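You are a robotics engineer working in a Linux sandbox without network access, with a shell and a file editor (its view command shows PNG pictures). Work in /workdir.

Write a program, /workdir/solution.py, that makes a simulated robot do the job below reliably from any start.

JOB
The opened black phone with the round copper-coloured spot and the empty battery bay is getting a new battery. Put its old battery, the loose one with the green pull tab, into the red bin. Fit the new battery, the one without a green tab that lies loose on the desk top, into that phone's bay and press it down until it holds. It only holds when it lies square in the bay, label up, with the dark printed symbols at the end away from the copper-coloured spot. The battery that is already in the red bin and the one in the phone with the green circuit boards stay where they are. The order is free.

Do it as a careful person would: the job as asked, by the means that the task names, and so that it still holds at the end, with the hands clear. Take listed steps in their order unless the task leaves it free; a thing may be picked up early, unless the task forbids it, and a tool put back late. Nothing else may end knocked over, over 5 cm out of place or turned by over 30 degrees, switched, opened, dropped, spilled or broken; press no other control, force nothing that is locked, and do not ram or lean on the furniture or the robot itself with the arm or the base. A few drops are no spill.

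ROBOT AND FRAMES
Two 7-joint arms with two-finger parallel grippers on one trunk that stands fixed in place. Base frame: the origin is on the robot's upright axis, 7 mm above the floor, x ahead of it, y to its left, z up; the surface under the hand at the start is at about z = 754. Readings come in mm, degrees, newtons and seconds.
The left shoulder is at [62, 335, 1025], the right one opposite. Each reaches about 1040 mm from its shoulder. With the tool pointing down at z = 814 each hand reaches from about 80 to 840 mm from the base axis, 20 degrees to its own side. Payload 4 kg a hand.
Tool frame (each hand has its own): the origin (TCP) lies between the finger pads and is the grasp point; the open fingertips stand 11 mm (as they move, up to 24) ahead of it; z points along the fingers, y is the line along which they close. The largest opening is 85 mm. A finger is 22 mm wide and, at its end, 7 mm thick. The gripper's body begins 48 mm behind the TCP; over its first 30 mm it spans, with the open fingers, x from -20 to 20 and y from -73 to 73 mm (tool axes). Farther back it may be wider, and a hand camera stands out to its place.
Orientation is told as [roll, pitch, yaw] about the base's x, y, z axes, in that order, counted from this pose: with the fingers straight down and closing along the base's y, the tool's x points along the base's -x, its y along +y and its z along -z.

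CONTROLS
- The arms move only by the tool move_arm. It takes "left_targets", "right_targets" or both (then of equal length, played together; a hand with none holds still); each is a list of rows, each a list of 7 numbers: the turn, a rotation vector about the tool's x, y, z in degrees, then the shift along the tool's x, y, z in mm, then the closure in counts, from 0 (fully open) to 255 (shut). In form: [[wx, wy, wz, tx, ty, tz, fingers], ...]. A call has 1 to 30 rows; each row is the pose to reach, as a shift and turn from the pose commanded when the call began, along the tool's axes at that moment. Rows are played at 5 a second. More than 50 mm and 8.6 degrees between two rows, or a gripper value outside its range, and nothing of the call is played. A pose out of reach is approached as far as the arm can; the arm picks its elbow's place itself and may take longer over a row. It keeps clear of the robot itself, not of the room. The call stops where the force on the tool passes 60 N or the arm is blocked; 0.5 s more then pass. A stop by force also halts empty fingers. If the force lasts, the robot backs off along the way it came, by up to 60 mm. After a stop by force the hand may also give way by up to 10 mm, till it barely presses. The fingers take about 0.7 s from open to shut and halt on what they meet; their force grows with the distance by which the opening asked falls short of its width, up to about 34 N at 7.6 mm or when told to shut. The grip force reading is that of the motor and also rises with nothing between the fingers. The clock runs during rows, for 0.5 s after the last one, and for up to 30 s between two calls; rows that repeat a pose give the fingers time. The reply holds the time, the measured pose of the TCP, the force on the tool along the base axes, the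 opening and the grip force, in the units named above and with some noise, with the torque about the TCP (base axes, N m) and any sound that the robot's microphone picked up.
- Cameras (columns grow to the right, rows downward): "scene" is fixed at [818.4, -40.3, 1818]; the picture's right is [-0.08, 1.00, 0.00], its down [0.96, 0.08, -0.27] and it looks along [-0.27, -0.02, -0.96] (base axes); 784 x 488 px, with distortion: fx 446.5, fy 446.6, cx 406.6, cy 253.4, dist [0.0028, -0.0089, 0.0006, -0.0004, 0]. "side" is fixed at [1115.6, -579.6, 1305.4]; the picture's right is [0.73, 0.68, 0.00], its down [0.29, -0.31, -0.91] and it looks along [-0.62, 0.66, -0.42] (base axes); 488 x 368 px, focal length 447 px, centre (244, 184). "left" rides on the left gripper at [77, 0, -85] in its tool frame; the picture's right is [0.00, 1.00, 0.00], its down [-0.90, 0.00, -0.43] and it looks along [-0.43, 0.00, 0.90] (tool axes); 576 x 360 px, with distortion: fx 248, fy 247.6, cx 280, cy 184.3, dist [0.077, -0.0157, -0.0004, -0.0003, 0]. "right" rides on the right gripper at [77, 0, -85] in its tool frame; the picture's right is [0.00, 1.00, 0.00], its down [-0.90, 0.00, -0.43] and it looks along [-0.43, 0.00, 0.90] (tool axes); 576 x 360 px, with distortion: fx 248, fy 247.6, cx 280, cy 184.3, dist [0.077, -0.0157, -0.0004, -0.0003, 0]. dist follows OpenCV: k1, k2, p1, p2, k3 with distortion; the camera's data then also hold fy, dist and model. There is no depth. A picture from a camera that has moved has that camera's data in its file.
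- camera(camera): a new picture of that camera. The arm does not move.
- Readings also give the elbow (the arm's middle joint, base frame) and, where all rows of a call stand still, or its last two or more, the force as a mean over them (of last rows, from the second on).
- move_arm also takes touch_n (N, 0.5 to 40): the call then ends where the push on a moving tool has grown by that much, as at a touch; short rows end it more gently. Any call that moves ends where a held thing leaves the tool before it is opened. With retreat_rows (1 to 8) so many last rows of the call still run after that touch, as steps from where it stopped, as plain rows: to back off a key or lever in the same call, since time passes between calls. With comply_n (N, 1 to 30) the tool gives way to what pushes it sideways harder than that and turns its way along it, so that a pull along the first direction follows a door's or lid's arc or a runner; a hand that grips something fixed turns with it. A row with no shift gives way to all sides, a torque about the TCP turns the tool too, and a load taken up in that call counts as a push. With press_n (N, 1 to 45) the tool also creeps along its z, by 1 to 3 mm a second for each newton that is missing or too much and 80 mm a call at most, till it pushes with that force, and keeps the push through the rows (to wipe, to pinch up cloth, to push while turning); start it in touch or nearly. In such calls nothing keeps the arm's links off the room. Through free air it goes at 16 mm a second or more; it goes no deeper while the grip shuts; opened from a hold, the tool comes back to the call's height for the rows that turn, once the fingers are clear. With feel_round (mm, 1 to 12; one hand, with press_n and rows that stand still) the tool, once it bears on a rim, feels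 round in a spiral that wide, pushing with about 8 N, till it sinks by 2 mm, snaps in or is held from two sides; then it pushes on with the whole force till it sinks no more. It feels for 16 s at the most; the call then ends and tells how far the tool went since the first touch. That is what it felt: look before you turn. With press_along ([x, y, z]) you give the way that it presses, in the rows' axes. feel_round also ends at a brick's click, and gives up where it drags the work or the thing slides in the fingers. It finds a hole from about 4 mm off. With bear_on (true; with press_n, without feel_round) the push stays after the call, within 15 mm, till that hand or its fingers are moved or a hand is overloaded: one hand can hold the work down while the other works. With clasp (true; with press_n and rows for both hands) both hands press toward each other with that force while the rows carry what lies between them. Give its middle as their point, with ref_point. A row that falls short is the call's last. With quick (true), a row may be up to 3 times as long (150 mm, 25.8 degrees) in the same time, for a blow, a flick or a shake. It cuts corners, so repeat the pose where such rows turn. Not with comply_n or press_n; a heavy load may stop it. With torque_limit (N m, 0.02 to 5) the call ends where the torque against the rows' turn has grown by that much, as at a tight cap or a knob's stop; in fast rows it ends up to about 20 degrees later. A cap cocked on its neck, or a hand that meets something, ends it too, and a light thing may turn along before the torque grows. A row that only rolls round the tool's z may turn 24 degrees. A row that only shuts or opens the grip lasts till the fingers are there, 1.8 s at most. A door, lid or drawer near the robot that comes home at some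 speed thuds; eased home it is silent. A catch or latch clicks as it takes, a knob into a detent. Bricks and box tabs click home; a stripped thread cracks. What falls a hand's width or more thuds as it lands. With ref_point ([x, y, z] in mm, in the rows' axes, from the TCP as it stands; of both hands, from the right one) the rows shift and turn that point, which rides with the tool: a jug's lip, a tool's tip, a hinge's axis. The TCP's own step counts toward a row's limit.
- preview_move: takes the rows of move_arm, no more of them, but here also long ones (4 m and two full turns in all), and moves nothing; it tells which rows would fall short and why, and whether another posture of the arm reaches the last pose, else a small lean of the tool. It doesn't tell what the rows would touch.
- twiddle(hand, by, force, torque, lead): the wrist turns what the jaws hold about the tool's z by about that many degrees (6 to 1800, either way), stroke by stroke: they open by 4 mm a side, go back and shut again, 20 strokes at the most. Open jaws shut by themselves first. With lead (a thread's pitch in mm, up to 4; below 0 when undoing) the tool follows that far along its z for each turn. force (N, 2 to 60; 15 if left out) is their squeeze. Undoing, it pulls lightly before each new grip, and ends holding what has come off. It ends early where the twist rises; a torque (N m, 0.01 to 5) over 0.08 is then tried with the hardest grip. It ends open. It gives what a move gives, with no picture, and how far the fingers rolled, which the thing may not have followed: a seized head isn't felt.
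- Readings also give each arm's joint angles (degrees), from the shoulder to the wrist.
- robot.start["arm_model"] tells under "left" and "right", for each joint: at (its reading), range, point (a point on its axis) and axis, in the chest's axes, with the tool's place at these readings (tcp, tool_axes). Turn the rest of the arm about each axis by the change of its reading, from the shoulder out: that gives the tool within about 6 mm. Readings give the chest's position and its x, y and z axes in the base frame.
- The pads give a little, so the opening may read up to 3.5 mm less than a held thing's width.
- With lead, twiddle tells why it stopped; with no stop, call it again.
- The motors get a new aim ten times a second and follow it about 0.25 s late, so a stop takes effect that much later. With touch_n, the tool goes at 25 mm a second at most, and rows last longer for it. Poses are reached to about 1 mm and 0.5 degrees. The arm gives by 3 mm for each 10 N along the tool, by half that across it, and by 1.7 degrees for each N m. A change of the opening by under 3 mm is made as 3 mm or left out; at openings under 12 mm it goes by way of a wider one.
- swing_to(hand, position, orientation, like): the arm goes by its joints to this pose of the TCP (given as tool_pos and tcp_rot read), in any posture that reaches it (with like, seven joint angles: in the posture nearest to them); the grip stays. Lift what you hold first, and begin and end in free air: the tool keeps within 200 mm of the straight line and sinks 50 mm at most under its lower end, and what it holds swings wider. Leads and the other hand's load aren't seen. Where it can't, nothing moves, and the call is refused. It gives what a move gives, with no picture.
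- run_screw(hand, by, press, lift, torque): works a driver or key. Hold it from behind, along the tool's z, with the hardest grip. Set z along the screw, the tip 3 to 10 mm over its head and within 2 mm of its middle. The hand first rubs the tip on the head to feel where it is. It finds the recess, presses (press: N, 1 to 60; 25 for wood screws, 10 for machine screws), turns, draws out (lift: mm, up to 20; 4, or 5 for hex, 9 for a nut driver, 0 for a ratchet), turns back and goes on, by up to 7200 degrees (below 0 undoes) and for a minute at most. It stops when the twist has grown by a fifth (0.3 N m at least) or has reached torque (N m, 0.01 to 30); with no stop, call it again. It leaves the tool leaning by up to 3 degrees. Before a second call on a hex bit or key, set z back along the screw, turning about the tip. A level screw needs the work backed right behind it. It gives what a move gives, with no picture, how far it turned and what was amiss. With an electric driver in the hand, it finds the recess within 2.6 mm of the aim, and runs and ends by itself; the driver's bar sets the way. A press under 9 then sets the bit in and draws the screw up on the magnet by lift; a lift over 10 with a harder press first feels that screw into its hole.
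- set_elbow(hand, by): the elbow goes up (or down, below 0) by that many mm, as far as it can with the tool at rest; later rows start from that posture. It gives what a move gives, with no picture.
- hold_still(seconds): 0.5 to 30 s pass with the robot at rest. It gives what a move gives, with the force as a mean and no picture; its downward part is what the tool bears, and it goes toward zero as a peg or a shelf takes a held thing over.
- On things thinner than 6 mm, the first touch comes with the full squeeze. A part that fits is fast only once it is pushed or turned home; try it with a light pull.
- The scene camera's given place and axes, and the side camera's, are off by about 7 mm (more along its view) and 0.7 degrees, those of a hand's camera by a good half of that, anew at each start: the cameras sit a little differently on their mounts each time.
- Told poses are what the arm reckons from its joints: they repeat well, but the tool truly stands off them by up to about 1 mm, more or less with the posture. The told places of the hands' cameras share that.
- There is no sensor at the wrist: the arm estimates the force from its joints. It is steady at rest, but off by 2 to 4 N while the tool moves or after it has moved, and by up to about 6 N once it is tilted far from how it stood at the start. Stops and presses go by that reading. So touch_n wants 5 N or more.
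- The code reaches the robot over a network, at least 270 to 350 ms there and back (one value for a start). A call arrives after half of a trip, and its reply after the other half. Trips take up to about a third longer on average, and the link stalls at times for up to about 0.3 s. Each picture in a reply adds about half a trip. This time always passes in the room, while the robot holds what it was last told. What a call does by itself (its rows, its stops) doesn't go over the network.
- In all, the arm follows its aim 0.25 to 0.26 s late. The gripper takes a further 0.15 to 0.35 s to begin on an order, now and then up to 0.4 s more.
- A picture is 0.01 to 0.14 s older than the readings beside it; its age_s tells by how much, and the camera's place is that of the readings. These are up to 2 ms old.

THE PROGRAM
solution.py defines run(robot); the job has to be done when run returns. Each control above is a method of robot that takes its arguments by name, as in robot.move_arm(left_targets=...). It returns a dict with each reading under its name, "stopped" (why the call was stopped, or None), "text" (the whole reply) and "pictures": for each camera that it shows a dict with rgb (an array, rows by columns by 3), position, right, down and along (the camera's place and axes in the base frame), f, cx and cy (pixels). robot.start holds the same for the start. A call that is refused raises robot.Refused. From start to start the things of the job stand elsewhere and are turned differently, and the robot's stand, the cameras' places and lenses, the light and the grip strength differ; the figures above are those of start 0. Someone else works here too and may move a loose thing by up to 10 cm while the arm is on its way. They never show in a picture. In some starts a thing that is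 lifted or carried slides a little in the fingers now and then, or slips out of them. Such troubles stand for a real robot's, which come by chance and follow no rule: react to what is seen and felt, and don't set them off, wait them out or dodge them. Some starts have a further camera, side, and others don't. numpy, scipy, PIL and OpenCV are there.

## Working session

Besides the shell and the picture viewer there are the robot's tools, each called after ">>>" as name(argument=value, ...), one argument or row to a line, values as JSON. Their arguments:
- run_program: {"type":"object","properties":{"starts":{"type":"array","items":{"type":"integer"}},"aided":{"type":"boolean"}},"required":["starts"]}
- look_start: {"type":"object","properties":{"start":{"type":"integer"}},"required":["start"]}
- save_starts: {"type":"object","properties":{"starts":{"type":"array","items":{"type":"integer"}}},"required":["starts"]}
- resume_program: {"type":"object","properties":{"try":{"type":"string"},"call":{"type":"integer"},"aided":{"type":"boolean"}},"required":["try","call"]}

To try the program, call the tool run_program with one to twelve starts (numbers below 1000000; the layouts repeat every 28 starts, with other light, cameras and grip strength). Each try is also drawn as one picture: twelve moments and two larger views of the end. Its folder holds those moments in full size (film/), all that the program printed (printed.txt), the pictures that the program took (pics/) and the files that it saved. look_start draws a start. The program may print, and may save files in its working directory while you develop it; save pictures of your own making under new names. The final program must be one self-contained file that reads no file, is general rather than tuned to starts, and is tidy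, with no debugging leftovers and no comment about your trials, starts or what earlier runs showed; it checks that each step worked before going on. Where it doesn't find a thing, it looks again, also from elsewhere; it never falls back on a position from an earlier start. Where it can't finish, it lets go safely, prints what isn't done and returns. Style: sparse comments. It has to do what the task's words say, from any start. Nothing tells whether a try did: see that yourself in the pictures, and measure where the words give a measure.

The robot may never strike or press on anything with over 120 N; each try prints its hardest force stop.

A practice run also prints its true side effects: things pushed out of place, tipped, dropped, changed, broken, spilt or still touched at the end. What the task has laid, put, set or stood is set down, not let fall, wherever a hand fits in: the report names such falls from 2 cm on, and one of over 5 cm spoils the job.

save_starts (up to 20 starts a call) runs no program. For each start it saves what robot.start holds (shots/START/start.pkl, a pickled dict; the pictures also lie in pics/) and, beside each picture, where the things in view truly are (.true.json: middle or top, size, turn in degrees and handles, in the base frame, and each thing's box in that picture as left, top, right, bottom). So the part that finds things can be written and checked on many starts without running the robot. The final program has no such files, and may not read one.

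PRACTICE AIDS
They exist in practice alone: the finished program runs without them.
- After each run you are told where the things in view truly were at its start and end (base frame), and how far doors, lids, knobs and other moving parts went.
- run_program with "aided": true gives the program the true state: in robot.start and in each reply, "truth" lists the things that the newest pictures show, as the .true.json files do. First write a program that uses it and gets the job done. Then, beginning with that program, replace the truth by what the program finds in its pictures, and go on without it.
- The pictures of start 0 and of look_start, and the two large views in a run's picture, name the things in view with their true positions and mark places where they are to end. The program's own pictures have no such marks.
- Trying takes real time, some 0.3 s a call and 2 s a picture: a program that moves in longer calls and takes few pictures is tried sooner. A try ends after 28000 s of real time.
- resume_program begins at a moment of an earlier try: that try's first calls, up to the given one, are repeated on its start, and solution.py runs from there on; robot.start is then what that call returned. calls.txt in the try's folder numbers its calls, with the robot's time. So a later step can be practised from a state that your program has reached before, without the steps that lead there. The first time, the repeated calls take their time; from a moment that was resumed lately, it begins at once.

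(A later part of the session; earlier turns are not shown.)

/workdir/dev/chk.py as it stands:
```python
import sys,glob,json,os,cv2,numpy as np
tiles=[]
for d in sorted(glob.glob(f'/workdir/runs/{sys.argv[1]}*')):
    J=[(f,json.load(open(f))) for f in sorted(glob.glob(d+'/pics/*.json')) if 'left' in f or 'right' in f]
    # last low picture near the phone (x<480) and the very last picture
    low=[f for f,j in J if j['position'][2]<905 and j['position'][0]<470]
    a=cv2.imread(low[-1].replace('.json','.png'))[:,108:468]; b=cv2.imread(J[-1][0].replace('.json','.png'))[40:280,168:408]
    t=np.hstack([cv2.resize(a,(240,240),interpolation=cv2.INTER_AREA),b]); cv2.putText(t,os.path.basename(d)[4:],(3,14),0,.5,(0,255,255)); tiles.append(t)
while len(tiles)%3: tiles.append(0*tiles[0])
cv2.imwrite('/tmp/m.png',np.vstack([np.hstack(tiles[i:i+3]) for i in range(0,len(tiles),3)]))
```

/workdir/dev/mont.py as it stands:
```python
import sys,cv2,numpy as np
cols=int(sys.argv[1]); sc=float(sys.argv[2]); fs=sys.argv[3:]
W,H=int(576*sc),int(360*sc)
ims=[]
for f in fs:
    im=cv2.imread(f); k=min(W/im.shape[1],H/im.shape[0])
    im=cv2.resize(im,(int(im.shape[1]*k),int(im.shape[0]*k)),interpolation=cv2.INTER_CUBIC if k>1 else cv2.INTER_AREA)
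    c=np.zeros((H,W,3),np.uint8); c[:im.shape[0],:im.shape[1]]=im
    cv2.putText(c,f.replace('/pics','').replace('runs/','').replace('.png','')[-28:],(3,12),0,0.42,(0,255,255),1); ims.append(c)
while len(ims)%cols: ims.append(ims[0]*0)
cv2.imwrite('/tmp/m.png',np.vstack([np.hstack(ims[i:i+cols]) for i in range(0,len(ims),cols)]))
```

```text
truly, at the end (base frame, mm): green-tab battery middle [792.0, -44.0, 778.0], turned -130.0 degrees; red battery bin middle [820.0, -25.0, 832.0], turned -90.0 degrees; opened black phone middle [386.0, 50.0, 773.0], turned -30.0 degrees; needle cap middle [501.0, -235.0, 885.0], turned -90.0 degrees; spirit bottle cap middle [581.0, 270.0, 872.0], turned -90.0 degrees; needle bottle middle [501.0, -235.0, 821.0], turned -90.0 degrees; heat plate middle [477.0, -492.0, 809.0], turned -90.0 degrees; grey phone case middle [425.0, 394.0, 772.0], turned -85.0 degrees; glass spirit bottle middle [581.0, 270.0, 821.0], turned -90.0 degrees; glue tube middle [382.0, -338.0, 774.0], turned -93.0 degrees; orange toothbrush middle [456.0, -264.0, 780.0], turned 88.0 degrees; blue opening pick middle [460.0, -288.0, 770.0], turned 110.0 degrees; cased phone middle [417.0, 286.0, 772.0], turned -102.0 degrees; computer mouse middle [564.0, 371.0, 782.0], turned -62.0 degrees; heat plate dial middle [361.0, -505.0, 805.0], turned to 0.0 degrees (shut 0.0, open 240.0); blue opening pick middle [524.0, -338.0, 768.0], turned -50.0 degrees
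truly, parts that move: phone side key slides from 0 (shut) to 1 (open) mm: -0 at the start, -0 to -0 on the way, -0 at the end; tweezer leg turns from 0 (shut) to 4 (open) degrees: -0 at the start, -0 to -0 on the way, -0 at the end; green battery pull tab turns from 0 (shut) to 150 (open) degrees: 7.9 at the start, 7.2 to 7.9 on the way, 7.2 at the end; left mouse button slides from 0 (shut) to 1 (open) mm: -0 at the start, -0 to -0 on the way, -0 at the end; mouse wheel turns from 0 (shut) to 360 (open) degrees: -0 at the start, -0 to -0 on the way, -0 at the end; right mouse button slides from 0 (shut) to 1 (open) mm: -0 at the start, -0 to -0 on the way, -0 at the end; heat plate dial turns from 0 (shut) to 240 (open) degrees: 0 at the start, 0 to 0 on the way, 0 at the end; precision screwdriver swivel cap turns from 0 (shut) to 360 (open) degrees: -0 at the start, -0 to -0 on the way, -0 at the end
Retry: the new battery slipped out of the fingers
Retry: the new battery slipped out of the fingers
Retry: the new battery slipped out of the fingers
Retry: the new battery slipped out of the fingers
Retry: the new battery slipped out of the fingers
Done: the new battery lies square in the bay and has snapped in
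Done: the old battery lies in the bin

start 8071: the program ran to its end; ended at 257 s after 136 calls; force stops 0; side effects: none; picture: runs/040_start8071/film.png
truly, at the start (base frame, mm): green-tab battery middle [525.0, 154.0, 759.0], turned -89.0 degrees; red battery bin middle [844.0, -52.0, 821.0], turned -90.0 degrees; opened black phone middle [409.0, 19.0, 762.0], turned -29.0 degrees; needle cap middle [527.0, -264.0, 874.0], turned -89.0 degrees; spirit bottle cap middle [603.0, 241.0, 862.0], turned -89.0 degrees; speaker cover middle [375.0, -41.0, 765.0], turned -29.0 degrees; grey back shell middle [442.0, -100.0, 763.0], turned -77.0 degrees; board cover middle [435.0, 66.0, 765.0], turned -29.0 degrees; steel tweezers middle [424.0, -197.0, 763.0], turned -67.0 degrees; tweezer leg middle [419.0, -205.0, 763.0], turned to -0.0 degrees (shut 0.0, open 4.0); needle bottle middle [527.0, -264.0, 810.0], turned -89.0 degrees; flat pry tool middle [409.0, -246.0, 760.0], turned -63.0 degrees; SIM card middle [454.0, -32.0, 760.0], turned -34.0 degrees; SIM tray middle [459.0, -24.0, 760.0], turned -34.0 degrees; silicone repair mat middle [498.0, -115.0, 759.0], turned -89.0 degrees; cased phone middle [439.0, 255.0, 761.0], turned -101.0 degrees
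truly, at the end (base frame, mm): green-tab battery middle [816.0, -73.0, 767.0], turned -125.0 degrees; red battery bin middle [844.0, -52.0, 821.0], turned -90.0 degrees; opened black phone middle [409.0, 19.0, 762.0], turned -29.0 degrees; needle cap middle [527.0, -264.0, 874.0], turned -89.0 degrees; spirit bottle cap middle [603.0, 241.0, 862.0], turned -89.0 degrees; needle bottle middle [527.0, -264.0, 810.0], turned -89.0 degrees; grey phone case middle [446.0, 364.0, 761.0], turned -84.0 degrees; glue tube middle [409.0, -368.0, 764.0], turned -92.0 degrees; orange toothbrush middle [483.0, -294.0, 769.0], turned 89.0 degrees; blue opening pick middle [487.0, -318.0, 759.0], turned 111.0 degrees; wipe sachet middle [412.0, -317.0, 760.0], turned -88.0 degrees; heat plate middle [505.0, -522.0, 798.0], turned -89.0 degrees; glass spirit bottle middle [603.0, 241.0, 810.0], turned -89.0 degrees; white phone plug middle [364.0, 314.0, 759.0], turned 94.0 degrees; cased phone middle [439.0, 255.0, 761.0], turned -101.0 degrees; computer mouse middle [585.0, 342.0, 772.0], turned -61.0 degrees
truly, parts that move: tweezer leg turns from 0 (shut) to 4 (open) degrees: -0 at the start, -0 to -0 on the way, -0 at the end; left mouse button slides from 0 (shut) to 1 (open) mm: -0 at the start, -0 to -0 on the way, -0 at the end; mouse wheel turns from 0 (shut) to 360 (open) degrees: -0 at the start, -0 to -0 on the way, -0 at the end; right mouse button slides from 0 (shut) to 1 (open) mm: -0 at the start, -0 to -0 on the way, -0 at the end; record book cover turns from 0 (shut) to 185 (open) degrees: -0 at the start, -0 to -0 on the way, -0 at the end; precision screwdriver swivel cap turns from 0 (shut) to 360 (open) degrees: -0 at the start, -0 to -0 on the way,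 -0 at the end; pad plus key slides from 0 (shut) to 2 (open) mm: -0 at the start, -0 to -0 on the way, -0 at the end; pad minus key slides from 0 (shut) to 2 (open) mm: -0 at the start, -0 to -0 on the way, -0 at the end
Done: the new battery lies square in the bay and has snapped in
Done: the old battery lies in the bin

start 9080: the program ran to its end; ended at 252 s after 133 calls; force stops 0; side effects: none; picture: runs/040_start9080/film.png
truly, at the start (base frame, mm): green-tab battery middle [502.0, 182.0, 756.0], turned -90.0 degrees; red battery bin middle [817.0, -29.0, 818.0], turned -91.0 degrees; opened black phone middle [383.0, 50.0, 760.0], turned -30.0 degrees; spirit bottle cap middle [581.0, 269.0, 859.0], turned -90.0 degrees; needle cap middle [496.0, -236.0, 871.0], turned -90.0 degrees; glass spirit bottle middle [581.0, 269.0, 808.0], turned -90.0 degrees; board cover middle [411.0, 97.0, 762.0], turned -30.0 degrees; cased phone middle [418.0, 286.0, 758.0], turned -102.0 degrees; green battery pull tab middle [509.0, 158.0, 759.0], turned to 7.9 degrees (shut 0.0, open 150.0); precision screwdriver middle [482.0, 31.0, 762.0], turned -62.0 degrees; white phone plug middle [344.0, 345.0, 756.0], turned 93.0 degrees; SIM tray middle [433.0, 5.0, 757.0], turned -35.0 degrees; grey phone case middle [426.0, 394.0, 758.0], turned -85.0 degrees; SIM card middle [428.0, -2.0, 757.0], turned -35.0 degrees; grey back shell middle [414.0, -70.0, 760.0], turned -78.0 degrees; speaker cover middle [349.0, -9.0, 762.0], turned -30.0 degrees
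truly, at the end (base frame, mm): green-tab battery middle [787.0, -46.0, 764.0], turned -131.0 degrees; red battery bin middle [817.0, -30.0, 818.0], turned -91.0 degrees; opened black phone middle [384.0, 50.0, 760.0], turned -30.0 degrees; needle cap middle [496.0, -236.0, 871.0], turned -90.0 degrees; spirit bottle cap middle [581.0, 269.0, 859.0], turned -90.0 degrees; needle bottle middle [496.0, -236.0, 808.0], turned -90.0 degrees; heat plate middle [470.0, -492.0, 795.0], turned -90.0 degrees; glass spirit bottle middle [581.0, 269.0, 808.0], turned -90.0 degrees; grey phone case middle [426.0, 394.0, 758.0], turned -85.0 degrees; glue tube middle [376.0, -338.0, 761.0], turned -93.0 degrees; orange toothbrush middle [451.0, -265.0, 766.0], turned 88.0 degrees; blue opening pick middle [455.0, -288.0, 757.0], turned 110.0 degrees; cased phone middle [418.0, 286.0, 758.0], turned -102.0 degrees; computer mouse middle [565.0, 369.0, 769.0], turned -62.0 degrees; blue opening pick middle [518.0, -339.0, 754.0], turned -50.0 degrees; left mouse button middle [586.0, 394.0, 773.0], slid to -0.0 (shut 0.0, open 1.0)
truly, parts that move: green battery pull tab turns from 0 (shut) to 150 (open) degrees: 7.9 at the start, 7.2 to 7.9 on the way, 7.2 at the end; left mouse button slides from 0 (shut) to 1 (open) mm: -0 at the start, -0 to -0 on the way, -0 at the end; mouse wheel turns from 0 (shut) to 360 (open) degrees: -0 at the start, -0 to -0 on the way, -0 at the end; right mouse button slides from 0 (shut) to 1 (open) mm: -0 at the start, -0 to -0 on the way, -0 at the end; heat plate dial turns from 0 (shut) to 240 (open) degrees: 0 at the start, 0 to 0 on the way, 0 at the end; precision screwdriver swivel cap turns from 0 (shut) to 360 (open) degrees: -0 at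 the start, -0 to -0 on the way, 0 at the end; pad plus key slides from 0 (shut) to 2 (open) mm: -0 at the start, -0 to -0 on the way, -0 at the end; pad Enter key slides from 0 (shut) to 2 (open) mm: -0 at the start, -0 to -0 on the way, -0 at the end
Done: the new battery lies square in the bay and has snapped in
Done: the old battery lies in the bin
```

```bash
cd /workdir/dev && ls && python3 chk.py 040 && ls /workdir | head -50
```

```text
base.py
build.sh
chk.py
debug.py
dp.py
dv.py
ed.py
geo.py
hv.py
kt.py
mont.py
old
p0_geometry.py
p1_vision.py
p2_hand.py
p3_job.py
pic.py
show.sh
sol.py
summ.py
t_b.py
t_b2.py
t_b3.py
t_b4.py
t_cal.py
t_det.py
t_det2.py
t_det3.py
t_dim.py
t_h.py
t_m.py
t_m2.py
t_ph.py
t_ph2.py
t_tilt.py
unused.py
x1.py
x2.py
x3.py
x4.py
x5.py
x6.py
x7.py
dev
pics
runs
shots
solution.py
start0
```

```bash
cd /workdir/dev && cat p3_job.py
```

```text
# ---------------------------------------------------------------- the job

READY_OPENING, RELEASE_OPENING = 69.0, 67.0
GRIP_STEPS = (65.7, 62.4, 59.0, 52.0)
GRIP_PLACES = (0, -20, 20)
TRAVEL_HEIGHT, CARRY_HEIGHT = 200.0, 25.0
TURNING_ROOM = 100.0
TITLES = {"old": "the old battery", "new": "the new battery", "phone": "the phone", "bin": "the bin"}

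# flip turns the hand's camera to either end of the battery; places lie along the battery.
Grip = namedtuple("Grip", "hand flip lean places")


def within(frame, point, half):
    return bool(np.all(np.abs(frame.inverse()(point)[:2]) < half))


def grip_pose(battery, flip, lean, along, opening):
    face = battery if battery.tilt > 1.5 else Pose.flat(*battery.p, battery.yaw)
    return with_tips_at(face @ Pose((along, 0, 0)), flip, lean, opening)


def lies_square(seat):
    return (seat is not None and np.abs(seat.p[:2]).max() < 3 and abs(seat.yaw) < 5
            and seat(BATTERY_CORNERS)[:, 2].max() < 3.4)


class Job:
    def __init__(self, robot):
        self.robot = robot
        readings = dict(robot.start)
        self.hands = [Hand(robot, side, readings) for side in ("left", "right")]
        self.hand = None
        self.desk = NOMINAL_DESK
        self.places = {}
        self.measured, self.dropped, self.label_down = set(), set(), set()
        self.fitted = []
        self.bin_view = None
        self.cargo, self.held, self.trail = None, None, []
        self.barred, self.slides = [], []

    # -------- getting about

    def rise(self, hand):
        if hand.pose.p[2] < self.desk + TRAVEL_HEIGHT - 25:
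            heights = np.linspace(hand.aim.p[2], self.desk + TRAVEL_HEIGHT - 15, 3)[1:]
            hand.go(*[hand.within_reach(hand.aim.at_height(z)) for z in heights], speed=150)

    def travel(self, pose):
        self.rise(self.hand)
        self.hand.fly(self.hand.within_reach(pose.at_height(self.desk + TRAVEL_HEIGHT)))

    def park(self, hand):
        rest = np.array([450, 360 * hand.outward, NOMINAL_DESK + 340])
        if np.linalg.norm(hand.pose.p - rest) > 20:
            self.rise(hand)
            hand.fly(tool(rest, 90 * hand.outward))

    def use(self, hand):
        """Makes a hand the working one: the other stands aside and this one's camera is calibrated."""
        for other in self.hands:
            if other is not hand:
                self.park(other)
        self.hand = hand
        if hand.mount is None:
            middle, views = np.array([510, 40 * hand.outward, self.desk]), []
            for spin, lean, height in ((0, 0, 230), (0, 18, 190), (50, -12, 200), (100, 10, 190),
                                       (150, -8, 200), (180, 20, 190)):
                hand.fly(tool(middle + UP * height, spin * hand.outward, lean))
                views.append(hand.look())
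            hand.mount, tops = calibrate(views, Pose(middle))
            self.desk = tops - BATTERY_THICKNESS

    def nearest_hand(self, *poses):
        return max(self.hands, key=lambda hand: 80 * (hand is self.hand) + min(
            hand.spare_reach(tool(pose.p, 0)) for pose in poses))

    # -------- looking

    def scene(self):
        return View(self.robot.camera(camera="scene")["pictures"]["scene"])

    def find(self, view, name, near, half):
        plane = Pose((*near.p[:2], self.desk + 7))
        if name == "bin":
            return find_bin(view, self.desk)
        if name == "phone":
            return find_phone(view, plane, half)
        found = find_batteries(view, plane, half)
        if name == "new" and "bin" in self.places:
            found = [(kind, pose) for kind, pose in found if not within(self.places["bin"], pose.p, BIN_INSIDE)]
        if name == "new" and name in self.dropped:
            # It may have come to lie on the green boards, so the other phone's battery is told by its place.
            poses = [pose for kind, pose in found if kind != "old" and not any(
                apart(pose, other) < 8 and abs(pose.p[2] - other.p[2]) < 5 for other in self.fitted)]
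            poses = [pose for pose in poses if not any(
                apart(pose, other) < 40 and abs(wrap(pose.yaw - other.yaw)) < 30 for other in self.fitted)] or poses
        else:
            poses = [pose for kind, pose in found if kind == name]
        if "new" not in self.dropped:
            self.fitted += [pose for kind, pose in found if kind == "fitted"]
        return min(poses, key=lambda pose: apart(pose, near), default=None)

    def survey(self, name):
        """Places at which a thing shows in views of the whole desk, from above and then by hand."""
        def views():
            for hand in self.hands:
                self.park(hand)
            yield self.scene()
            for hand in reversed(self.hands):
                for x, y in ((430, 20), (610, 20), (560, 200)):
                    self.use(hand)
                    self.rise(hand)
                    hand.fly(tool((x, y * hand.outward, self.desk + 230), 180, 22))
                    yield hand.look()

        return filter(None, (self.find(view, name, Pose((580, 0, 0)), 380) for view in views()))

    def leads(self, name):
        if name in self.places:
            yield self.places[name]
        for self.places[name] in self.survey(name):
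            yield self.places[name]
        raise Trouble(f"{TITLES[name]} was not found")

    def place_of(self, name):
        return next(self.leads(name))

    def measure(self, view, name, guess, **play):
        if name == "phone":
            return measure_phone([view], guess, height_play=0.05 if self.held else 3.0, **play)
        if name in self.label_down:
            return measure_back(view, guess, **(ANY_LIE | play))
        pose = measure_battery(view, guess, **(ANY_LIE | play))
        return None if pose and name == "new" and kind_of_battery(view, pose) == "old" else pose

    def locate(self, name):
        """Finds a battery or the phone by the hand's camera."""
        self.label_down.discard(name)
        for lead in self.leads(name):
            self.use(self.nearest_hand(lead))
            pose = self.look_from_above(name, lead)
            if not pose and name in self.dropped and apart(lead, self.places["bin"]) < BIN_HALF[0] + 100:
                pose = self.look_at_front_wall(name)
            if pose:
                self.places[name] = pose
                return pose

    def look_from_above(self, name, lead):
        for shift in ((0, 0), (-90, 0), (-20, 80), (-20, -80)):
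            self.travel(tool(lead.p + (*shift, 0), tool_yaw(self.hand.aim)) @ Pose((-40, 0, 0)))
            view = self.hand.look()
            if pose := self.find(view, name, lead, 150):
                return pose
            if name in self.dropped and (pose := find_back(view, Pose((*lead.p[:2], self.desk + 9)), 130)):
                self.label_down.add(name)
                return pose
        return None

    def look_at_front_wall(self, name):
        """A battery that stands against the bin's front wall, outside or inside, hardly shows from above."""
        for side, back, lean in ((0, 110, -20), (180, 50, 0), (0, 70, -15)):
            wall = self.places["bin"] @ Pose.flat(3 - BIN_HALF[0], 0, -BIN_HEIGHT, side)
            self.travel(tool(wall((-back, 0, 0)), wall.yaw, lean))
            for kind, pose in find_leaning(self.hand.look(), wall):
                if kind == name:
                    return pose
        return None

    def close_in(self, name, stand, heights):
        """Comes down over a thing in steps, measuring it anew at each."""
        hand = self.hand
        for height in heights:
            pose = self.places[name]
            goal = hand.within_reach(stand(pose).shifted(height * (pose.R[:, 2] if pose.tilt > 25 else UP)))
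            if height > BIN_HEIGHT:
                self.travel(goal)
                hand.go(goal)
            elif hand.move(goal, speed=25, touch_n=8):
                self.barred.append(goal)
                raise Trouble(f"the hand met something on its way to {TITLES[name]}")
            pose = self.measure(hand.look(), name, self.places[name])
            if not pose:
                raise Trouble(f"{TITLES[name]} is no longer where it was seen")
            self.places[name] = pose
        return pose

    def measure_bin(self, hand):
        for other in self.hands:
            self.park(other)
        self.bin_view = self.scene()
        for box in self.survey("bin"):
            self.use(hand)
            seen = []
            for back, spin in ((50, 30), (35, 45), (70, 15), (20, 30)):
                self.travel(tool(box((-back, 0, 0)), box.yaw + 180 - spin * hand.outward, 18))
                view = hand.look()
                pose, share = fit([view], BIN_EDGES, box.at_height(self.desk + BIN_HEIGHT), (30, 12, 4, 2))
                if share > 0.55 and fit([view], BIN_EDGES[2:], pose, (2,))[1] > 0.4:
                    box = self.places["bin"] = pose
                    if any(apart(pose, other) < 4 and abs(pose.yaw - other.yaw) < 2 for other in seen):
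                        self.measured.add("bin")
                        return
                    seen.append(pose)
        raise Trouble("the bin was not found")

    # -------- picking up

    def is_free(self, hand, pose, opening):
        points = pose(np.vstack([hand_points(opening), hand_points(max(opening, BATTERY_WIDTH))]))
        return (hand.spare_reach(pose.shifted(25 * UP)) > 4 and clearance(self.places["bin"], points) > 2
                and pose.tilt < 60 and points[:, 2].min() > self.desk - 8 + pose.tilt / 5)

    def is_in_sight(self, battery, pose):
        lines = np.linspace(battery(BATTERY_CORNERS[::2]), pose(CAMERA_PLACE), 20)
        return clearance(self.places["bin"], lines.reshape(-1, 3)) > -6

    def plan_grip(self, name, battery, like=None):
        """The easiest grip that has room, if any; with like, by the same hand from the same end."""
        box, options = self.places["bin"], []
        ends = [(like.hand, like.flip)] if like else product(self.hands, (0, 180))
        for (hand, flip), lean in product(ends, (0, 5, -5, 10, -10, 16, -16, 22, -22, 28, -28)):
            poses = [grip_pose(battery, flip, lean, along, READY_OPENING) for along in GRIP_PLACES]
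            free = [along for along, pose in zip(GRIP_PLACES, poses) if self.is_free(hand, pose, READY_OPENING)]
            camera_ahead = level_unit(poses[0].R[:, 0]) @ level_unit(box.p - battery.p)
            cost = abs(lean) / 8 + 1.5 * (hand is not self.hand) + (0 not in free) - 0.2 * len(free)
            cost += max(poses[0].tilt - 30, 0) / 6
            cost += 0.4 * (-camera_ahead if name == "old" else camera_ahead)
            cost += 5 * (not self.is_in_sight(battery, poses[0]))
            cost += 3 * sum(apart(poses[0], pose) < 20 and poses[0].R[:, 0] @ pose.R[:, 0] > 0 for pose in self.barred)
            if free:
                options.append((cost, Grip(hand, flip, lean, free)))
        return min(options, key=lambda option: option[0], default=(0, None))[1]

    def reach_round(self, battery, flip, lean, along):
        """Lowers the open fingers beside a battery; gives the side on which one was held up, or 0."""
        hand = self.hand
        start = grip_pose(battery, flip, lean, along, READY_OPENING)
        normal = start.R @ turn((0, -lean, 0)) @ -UP
        hand.go(start.shifted(12 * normal), speed=60)
        hand.set_opening(READY_OPENING)
        torque = hand.read("torque")
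        hand.feel(-20 * normal)
        slope = abs(start.R[2, 1])
        depth = (start.p - hand.pose.p) @ normal + fingertip(hand.opening) - fingertip(READY_OPENING)
        side = np.cross(start.R[:, 1], normal) @ (hand.read("torque") - torque)
        print("depth", round(depth, 1), "slope", round(slope, 2), "side", round(side, 2), flip, lean, along)
        if depth + 10 * min(slope, 0.15) < 2.8:
            hand.go(start.shifted(12 * normal), speed=60)
            return 1 if side > 0 else -1
        depth = min(depth - 0.5 + 3 * slope, BATTERY_THICKNESS)
        grip = grip_pose(battery, flip, lean, along, BATTERY_WIDTH).shifted(-depth * normal)
        hand.go(grip)
        hand.trim(grip.p, (0.9, 0.9, 0.4))
        return 0

    def drag(self, name, shift):
        """Slides a battery with the shut fingertips."""
        hand, battery = self.hand, self.places[name]
        spot = Pose(battery((0.4 * level_unit(shift @ battery.R) * (*BATTERY.half, 0))))
        poses = [with_tips_at(spot, tool_yaw(hand.aim) + spin, lean, 0)
                 for lean in (0, 12, -12, 24, -24) for spin in (0, 30, -30, 60, -60, 90, -90, 135, -135, 180)]
        way = np.linspace(0 * shift, shift, int(np.linalg.norm(shift) / 8) + 2)
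        pose = next((pose for pose in poses if all(self.is_free(hand, pose.shifted(by), 0) for by in way)), None)
        if not pose:
            raise Trouble(f"{TITLES[name]} lies out of reach")
        if abs(wrap(tool_yaw(pose) - tool_yaw(hand.aim))) > 10 or apart(pose, hand.aim) > 45:
            self.travel(pose)
        hand.set_opening(0)
        hand.move(pose.shifted(8 * UP), speed=25, touch_n=8)
        if not hand.feel(-16 * UP) or abs(hand.pose.p[2] - pose.p[2]) > 4:
            raise Trouble(f"the fingertips did not meet {TITLES[name]}")
        hand.move(hand.aim.shifted(shift), speed=15, press_n=7)
        self.places[name] = battery.shifted(shift)

    def make_room(self, name, shifts):
        """Slides a battery by the first of the shifts whose way has not been tried from there."""
        battery = self.places[name]
        tried = [way for start, way in self.slides if apart(start, battery) < 20]
        for shift in shifts:
            if all(level_unit(shift) @ way < 0.5 for way in tried):
                self.slides.append((battery, level_unit(shift)))
                return self.drag(name, shift)

    def grip_for(self, name, like=None):
        """A grip for a battery; where there is none, it is slid away from the bin for the next try."""
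        battery = self.places[name]
        grip = self.plan_grip(name, battery, like)
        if grip:
            return grip
        ways = [turn(UP * (self.places["bin"].yaw + bearing))[:, 0] for bearing in (180, 90, -90)]
        self.make_room(name, ((far + 10) * way for far, way in product((5, 15, 25, 45, 70, 100, 130), ways)
                              if self.plan_grip(name, battery.shifted(far * way))))
        raise Trouble(f"{TITLES[name]} lay where no hand could grip it")

    def pick(self, name):
        def stand(battery):
            nonlocal grip
            grip = self.grip_for(name, grip)
            return grip_pose(battery, grip.flip, grip.lean, grip.places[0], READY_OPENING)

        grip = self.grip_for(name)
        hand = grip.hand
        self.use(hand)
        hand.set_opening(FULL_OPENING)
        battery = self.close_in(name, stand, (135, 55, 18))
        grip = self.grip_for(name, grip)
        for along in grip.places:
            side = self.reach_round(battery, grip.flip, grip.lean, along)
            if not side:
                hand.set_opening(*GRIP_STEPS)
                break
        if not hand.holding:
            hand.set_opening(READY_OPENING)
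            hand.go(hand.aim.shifted(25 * UP), speed=60)
            again = self.measure(hand.look(), name, battery)
            if again:
                self.places[name] = again
                way = again.R[:, 2] if again.tilt > 3 and not side else -(side or 1) * hand.aim.R[:, 1]
                self.make_room(name, [18 * turn(UP * spin) @ level_unit(way) for spin in (0, 180, 90, -90)])
            raise Trouble(f"the fingers did not get round {TITLES[name]}")
        self.cargo, self.held, self.trail = name, hand.pose.inverse() @ battery, [hand.aim]
        self.check_grip(name)
        lifted = max(self.hover(hand.aim, CARRY_HEIGHT), hand.aim.shifted(12 * UP), key=lambda pose: pose.p[2])
        self.carry(name, lifted, speed=60)

    # -------- carrying

    def load_points(self):
        return np.vstack([hand_points(RELEASE_OPENING), self.held(BATTERY_CORNERS)])

    def hover(self, pose, height):
        """The tool pose at which the hand with its battery clears the desk by that height."""
        for _ in range(2):
            pose = self.hand.within_reach(pose)
            pose = pose.shifted(UP * (self.desk + height - pose(self.load_points())[:, 2].min()))
        return pose

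    def check_grip(self, name):
        """Measures how the battery sits in the fingers, which keep it in the middle between them."""
        hand = self.hand
        self.places[name] = hand.pose @ Pose(self.held.p * (1, 0, 1), self.held.R)
        if not hand.holding:
            self.dropped.add(name)
            raise Slip(f"{TITLES[name]} slipped out of the fingers")
        pose = self.measure(hand.look(), name, self.places[name], **HELD)
        if pose:
            self.places[name], self.held = pose, hand.pose.inverse() @ pose
            print("held", self.held.p, turn_vector(self.held.R @ TOOL_DOWN))
        elif name == "new":
            raise Trouble(f"{TITLES[name]} has shifted in the fingers")

    def carry(self, name, *goals, speed=100.0):
        try:
            self.hand.go(*goals, speed=speed)
            self.trail += goals
        finally:
            self.check_grip(name)

    def way_from_bin(self):
        """A straight step back to where the hand has room to turn, if it has none."""
        box, aim = self.places["bin"], self.hand.aim
        if not within(box, aim.p, np.add(BIN_HALF, TURNING_ROOM)):
            return []
        return [aim.shifted(-(box.inverse()(aim.p)[0] + BIN_HALF[0] + TURNING_ROOM) * box.R[:, 0])]

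    def release(self):
        self.hand.set_opening(RELEASE_OPENING)
        self.held = None

    def let_go(self):
        """Leaves the hand empty and clear, with a held battery back where it was taken from."""
        hand = self.hand
        if hand is None:
            return
        if self.held and hand.holding:
            hand.move(*self.trail[:0:-1], self.trail[0].shifted(8 * UP), speed=100)
            if not hand.holding:
                self.dropped.add(self.cargo)
            elif hand.feel(UP * (self.desk - hand.aim.p[2])):
                hand.move(hand.aim.shifted(0.5 * UP))
            self.places[self.cargo] = hand.pose @ self.held
        if 45 < hand.opening < RELEASE_OPENING - 1:
            self.release()
        self.held = None
        self.rise(hand)
        hand.set_opening(FULL_OPENING)

    # -------- the old battery

    def way_into_bin(self):
        """Over the low front wall; the knuckles are as wide as the bin, so the hand goes in turned."""
        hand, box, options = self.hand, self.places["bin"], []
        for spin in range(15, 45, 5):
            for lean in range(8, 36):
                pose = tool(box((-46, 0, 0)), box.yaw + 180 - spin * hand.outward, lean)
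                points = box.inverse()(pose(self.load_points()))
                height = points[:, 2] - points[:, 2].min()
                across, low = points[height < BIN_HEIGHT, 1], points[height < BIN_FRONT, 0]
                pose = pose.shifted(box.R @ (16 - BIN_INSIDE[0] - low.min(), -(across.max() + across.min()) / 2,
                                             BIN_FRONT + 10 - BIN_HEIGHT - points[:, 2].min()))
                if hand.spare_reach(pose) > 6:
                    options.append((np.ptp(across) + 0.3 * lean, pose))
                    break
        if not options:
            raise Trouble("the bin is out of reach")
        over = min(options, key=lambda option: option[0])[1]
        print("entry", [round(o[0]) for o in options], box.inverse() @ over)
        before = [tool(box((-BIN_HALF[0] - gap, 0, 0)), tool_yaw(over)) for gap in (TURNING_ROOM, 70)]
        return self.hover(before[0], CARRY_HEIGHT), self.hover(before[1], BIN_FRONT + 10), over

    def put_in_bin(self):
        hand = self.hand
        before, raised, over = self.way_into_bin()
        self.carry("old", *self.way_from_bin(), before)
        if has_bin_moved(self.bin_view, self.scene(), self.places["bin"]):
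            raise Trouble("the bin is no longer where it was seen")
        before, raised, over = self.way_into_bin()
        self.carry("old", raised, over)
        if not hand.feel(-(BIN_FRONT - 5) * UP, speed=25, force=8):
            hand.feel(-25 * UP)
        self.check_grip("old")
        if hand.pose.p[2] > over.p[2] - BIN_FRONT + 10:
            raise Trouble("the hand met something on its way into the bin")
        self.release()
        self.dropped.add("old")

    def bin_old_battery(self):
        if "bin" not in self.measured:
            self.measure_bin(self.nearest_hand(self.place_of("old")))
        if not within(self.places["bin"], self.locate("old").p, BIN_INSIDE):
            self.pick("old")
            self.put_in_bin()
            self.let_go()
            if not within(self.places["bin"], self.locate("old").p, BIN_INSIDE):
                raise Trouble("the old battery is not seen in the bin")
        print(f"Done: {TITLES['old']} lies in the bin")

    # -------- the new battery

    def lay_in_bay(self):
        hand, phone = self.hand, self.places["phone"]
        self.carry("new", *self.way_from_bin(), self.hover(phone @ BAY @ self.held.inverse(), CARRY_HEIGHT))
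        for gap in (8, 1.5, 0, 0, 0, 0):
            tips = self.held.inverse()(tip_points(BATTERY_WIDTH))[:, 2].min()
            target = (phone @ BAY).shifted((gap + max(4.2, 0.4 - tips)) * UP)
            miss = target.inverse() @ self.places["new"]
            if gap or abs(miss.yaw) > 1 or miss.tilt > 1.5:
                self.carry("new", target @ self.held.inverse(), speed=60)
            else:
                self.carry("new", hand.aim.shifted(0.75 * (target.p - self.places["new"].p)))
            view = hand.look(self.held)
            before, phone = phone, self.measure(view, "phone", phone) or self.measure(view, "phone", phone, reaches=FAR)
            if not phone and gap > 5:
                phone = before
            if not phone:
                raise Trouble("the phone is no longer where it was seen")
            self.places["phone"] = phone
            miss = (phone @ BAY).inverse() @ self.places["new"]
            print("miss", miss)
            if not gap and np.abs(miss.p[:2]).max() < 0.5 and abs(miss.yaw) < 1:
                break
        self.release()
        hand.go(hand.aim.shifted(15 * UP), speed=60)

    def look_at_seat(self):
        """The battery's pose in the bay's frame, or None if the two are not seen together."""
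        hand, bay = self.hand, self.places["phone"] @ BAY
        yaw = min((bay.yaw, bay.yaw + 180), key=lambda yaw: abs(wrap(yaw - tool_yaw(hand.aim))))
        if hand.aim.p[2] > bay.p[2] + 80 or abs(wrap(yaw - tool_yaw(hand.aim))) > 20:
            self.travel(tool(bay.p, yaw))
        hand.go(tool(bay.p + 36 * UP, yaw), speed=100)
        hand.set_opening(FULL_OPENING)
        view = hand.look()
        phone = measure_phone([view], self.places["phone"]) or self.find(view, "phone", bay, 50)
        battery = phone and self.measure(view, "new", self.places["new"], reaches=FAR)
        if not battery:
            return None
        self.places.update(phone=phone, new=battery)
        print("seat", (phone @ BAY).inverse() @ battery)
        return (phone @ BAY).inverse() @ battery

    def settle(self):
        """Nudges in a battery that has just caught on the bay's rim; tells whether it then lies square."""
        seat = self.look_at_seat()
        for _ in range(2):
            if seat and not lies_square(seat) and np.abs(seat.p).max() < 8 and abs(seat.yaw) < 3:
                way = (self.places["phone"].R @ -seat.p) * (1, 1, 0)
                self.drag("new", way + level_unit(way))
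                self.hand.go(self.hand.aim.shifted(12 * UP), speed=40)
                seat = self.look_at_seat()
        return lies_square(seat)

    def press_home(self):
        hand = self.hand
        hand.set_opening(0)
        if not hand.feel(-20 * UP):
            raise Trouble("the fingertips did not meet the new battery")
        snapped = any(hand.press(force, 2.0) for force in (12, 22, 33, 45))
        hand.move(hand.aim.shifted(12 * UP), speed=40)
        return snapped

    def fit_new_battery(self):
        self.place_of("bin")
        if "phone" not in self.measured:
            self.measure_bin(self.nearest_hand(self.place_of("new"), self.place_of("phone")))
            self.locate("phone")
            self.close_in("phone", lambda pose: tool(pose.p, pose.yaw), (135, 50))
            self.measured.add("phone")
        battery = self.locate("new")
        if "new" in self.label_down:
            raise Trouble("the new battery lies label down")
        if not (apart(battery, self.places["phone"] @ BAY) < 25 and self.settle()):
            self.pick("new")
            self.lay_in_bay()
            if not self.settle():
                raise Trouble("the new battery does not lie square in the bay")
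        snapped = self.press_home()
        seat = self.look_at_seat()
        if not lies_square(seat) or not (snapped or seat.p[2] < 0.5):
            raise Trouble("the new battery did not snap in")
        print(f"Done: {TITLES['new']} lies square in the bay and {'has snapped in' if snapped else 'is flush'}")

    def attempt(self, step):
        """Runs a step till it works; gives the last reason if it never does."""
        reasons, slipped = [], False
        while len(reasons) < 20:
            if not slipped:
                self.measured.clear()
            try:
                return step()
            except (Trouble, self.robot.Refused) as trouble:
                reasons.append(str(trouble))
                slipped = isinstance(trouble, Slip)
                print(f"Retry: {trouble}")
            with suppress(Trouble, self.robot.Refused):
                self.let_go()
            if not slipped and reasons.count(reasons[-1]) >= 5:
                break
        return reasons[-1]


def run(robot):
    job = Job(robot)
    steps = {"the new battery is not fitted": job.fit_new_battery,
             "the old battery is not in the bin": job.bin_old_battery}
    for lack, step in steps.items():
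        reason = job.attempt(step)
        if reason:
            print(f"Not done: {lack}: {reason}")
    for hand in job.hands:
        with suppress(Trouble, robot.Refused):
            job.park(hand)
```

View /tmp/m.png

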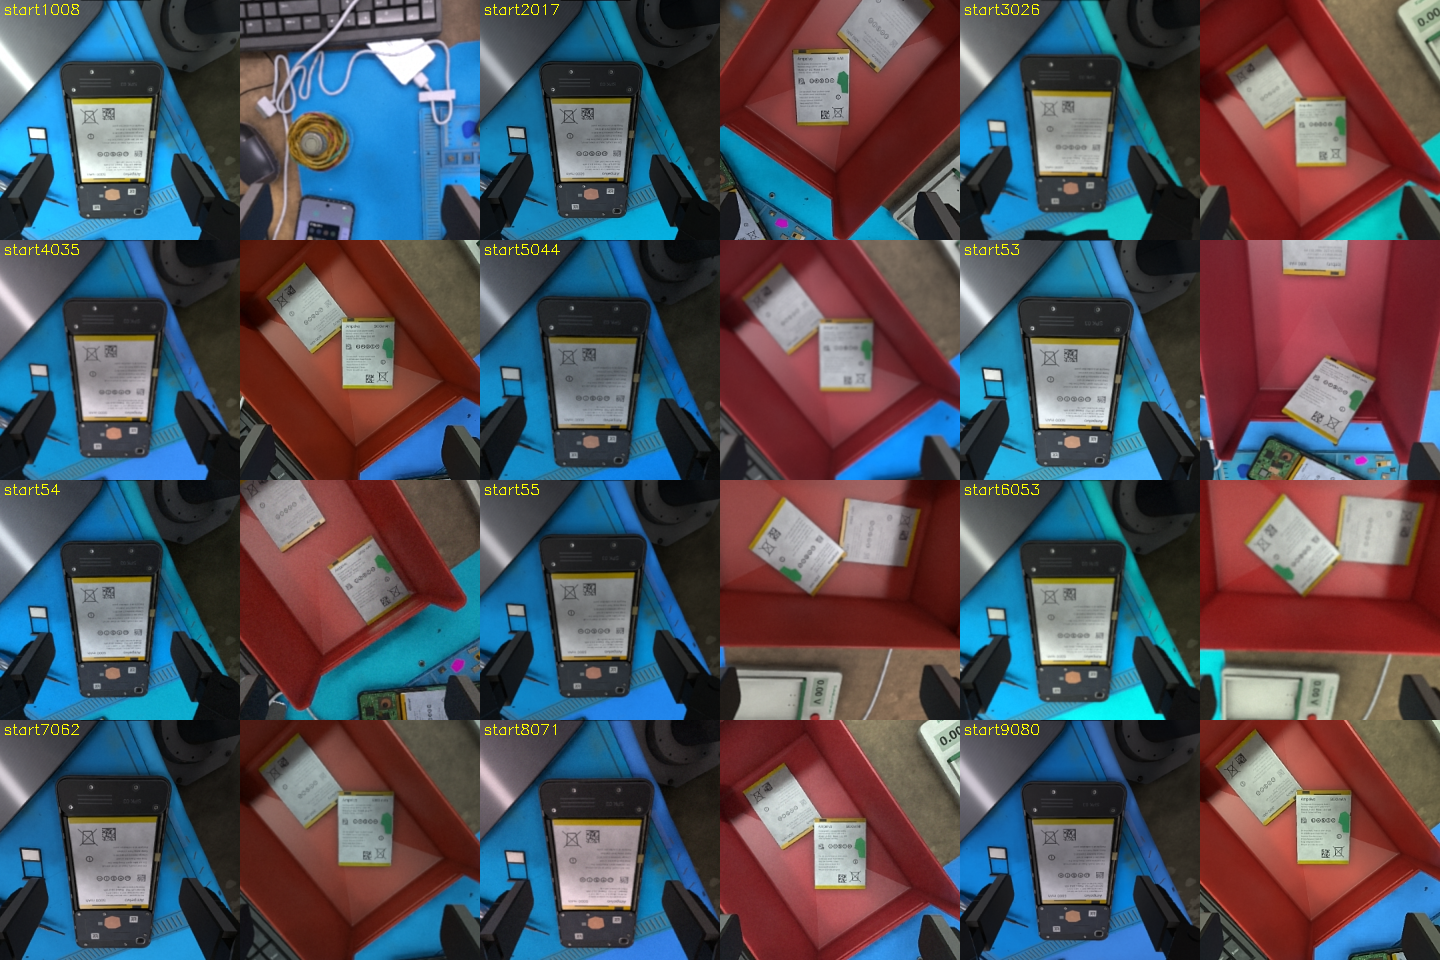

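```bash
cd /workdir/runs; ls | tail -14; cat 040_start1008/printed.txt; ls 040_start1008 040_start1008/pics | head -150; cat /workdir/dev/chk.py /workdir/dev/pic.py
```

```text
039_start35
039_start36
040_start1008
040_start2017
040_start3026
040_start4035
040_start5044
040_start53
040_start54
040_start55
040_start6053
040_start7062
040_start8071
040_start9080
Done: the new battery lies square in the bay and has snapped in
Retry: the old battery slipped out of the fingers
Retry: the old battery slipped out of the fingers
Retry: the old battery was not found
Retry: the old battery was not found
Retry: the old battery was not found
Retry: the old battery was not found
Retry: the old battery was not found
Not done: the old battery is not in the bin: the old battery was not found
040_start1008:
calls.txt
film
film.png
pics
printed.txt
solution.py

040_start1008/pics:
000_left.json
000_left.png
000_right.json
000_right.png
000_scene.json
000_scene.png
000_side.json
000_side.png
004_scene.json
004_scene.png
005_scene.json
005_scene.png
006_scene.json
006_scene.png
007_scene.json
007_scene.png
008_scene.json
008_scene.png
010_right.json
010_right.png
013_right.json
013_right.png
015_right.json
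015_right.png
018_right.json
018_right.png
020_right.json
020_right.png
023_right.json
023_right.png
025_right.json
025_right.png
028_right.json
028_right.png
030_right.json
030_right.png
034_right.json
034_right.png
037_right.json
037_right.png
041_right.json
041_right.png
045_right.json
045_right.png
047_right.json
047_right.png
050_right.json
050_right.png
065_right.json
065_right.png
068_right.json
068_right.png
071_right.json
071_right.png
073_right.json
073_right.png
074_right.json
074_right.png
076_right.json
076_right.png
077_right.json
077_right.png
080_right.json
080_right.png
081_right.json
081_right.png
087_right.json
087_right.png
096_right.json
096_right.png
100_scene.json
100_scene.png
101_scene.json
101_scene.png
102_scene.json
102_scene.png
104_left.json
104_left.png
106_left.json
106_left.png
109_left.json
109_left.png
111_left.json
111_left.png
113_left.json
113_left.png
116_left.json
116_left.png
118_left.json
118_left.png
120_left.json
120_left.png
123_left.json
123_left.png
126_left.json
126_left.png
129_left.json
129_left.png
131_left.json
131_left.png
141_left.json
141_left.png
148_left.json
148_left.png
151_left.json
151_left.png
154_left.json
154_left.png
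156_left.json
156_left.png
166_left.json
166_left.png
168_left.json
168_left.png
170_left.json
170_left.png
171_scene.json
171_scene.png
177_left.json
177_left.png
180_left.json
180_left.png
182_left.json
182_left.png
184_left.json
184_left.png
191_left.json
191_left.png
198_left.json
198_left.png
205_left.json
205_left.png
208_scene.json
208_scene.png
211_right.json
211_right.png
213_right.json
213_right.png
216_right.json
216_right.png
218_right.json
import sys,glob,json,os,cv2,numpy as np
tiles=[]
for d in sorted(glob.glob(f'/workdir/runs/{sys.argv[1]}*')):
    J=[(f,json.load(open(f))) for f in sorted(glob.glob(d+'/pics/*.json')) if 'left' in f or 'right' in f]
    # last low picture near the phone (x<480) and the very last picture
    low=[f for f,j in J if j['position'][2]<905 and j['position'][0]<470]
    a=cv2.imread(low[-1].replace('.json','.png'))[:,108:468]; b=cv2.imread(J[-1][0].replace('.json','.png'))[40:280,168:408]
    t=np.hstack([cv2.resize(a,(240,240),interpolation=cv2.INTER_AREA),b]); cv2.putText(t,os.path.basename(d)[4:],(3,14),0,.5,(0,255,255)); tiles.append(t)
while len(tiles)%3: tiles.append(0*tiles[0])
cv2.imwrite('/tmp/m.png',np.vstack([np.hstack(tiles[i:i+3]) for i in range(0,len(tiles),3)]))
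# pic.py cols scale run:call ...
import sys,subprocess
from dv import *
fs=[];C={}
for a in sys.argv[3:]:
    if ':' in a:
        r,n=a.split(':'); V=C.setdefault(r,None) or views(r); C[r]=V
        for k in n.split(','): fs.append(V[min(V,key=lambda m:abs(m-int(k)))].file.replace('/workdir/',''))
    else: fs.append(a)
subprocess.run(['python3','dev/mont.py',*sys.argv[1:3],*fs],cwd='/workdir')
```

```bash
cd /workdir/runs; sed -n 160,210p 040_start1008/calls.txt | cut -c1-170; cd ../dev; python3 pic.py 3 0.9 runs/040_start1008/pics/{170_left,177_left,180_left,182_left,184_left,191_left,198_left,205_left}.png
```

```text
160 297.2 s move_arm
161 297.6 s camera
162 301.9 s move_arm
163 303.7 s move_arm
164 305.2 s move_arm
165 312.2 s swing_to
166 314.9 s move_arm
167 315.2 s camera
168 319.9 s move_arm
169 321.5 s move_arm
170 323.3 s move_arm
171 331.5 s swing_to
172 333.6 s move_arm
173 333.9 s camera
174 339.5 s move_arm
175 339.8 s camera
176 347.7 s move_arm
177 349.3 s move_arm
178 349.6 s camera
179 354.7 s move_arm
180 355.0 s camera
181 360.2 s move_arm
182 360.5 s camera
183 365.2 s move_arm
184 365.5 s camera
185 369.8 s move_arm
186 370.1 s camera
187 373.6 s move_arm
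188 373.9 s camera
189 377.9 s move_arm
190 378.2 s camera
191 387.0 s move_arm
192 387.3 s camera
193 392.6 s move_arm
194 396.8 s move_arm
195 401.4 s move_arm
196 406.8 s swing_to
197 409.2 s move_arm
198 409.5 s camera
199 413.4 s move_arm
200 416.3 s move_arm
201 418.2 s move_arm
202 425.5 s swing_to
203 427.3 s move_arm
204 427.6 s camera
205 433.4 s move_arm
206 437.9 s move_arm
207 438.2 s camera
208 443.3 s move_arm
209 443.6 s camera
210 448.9 s move_arm
```

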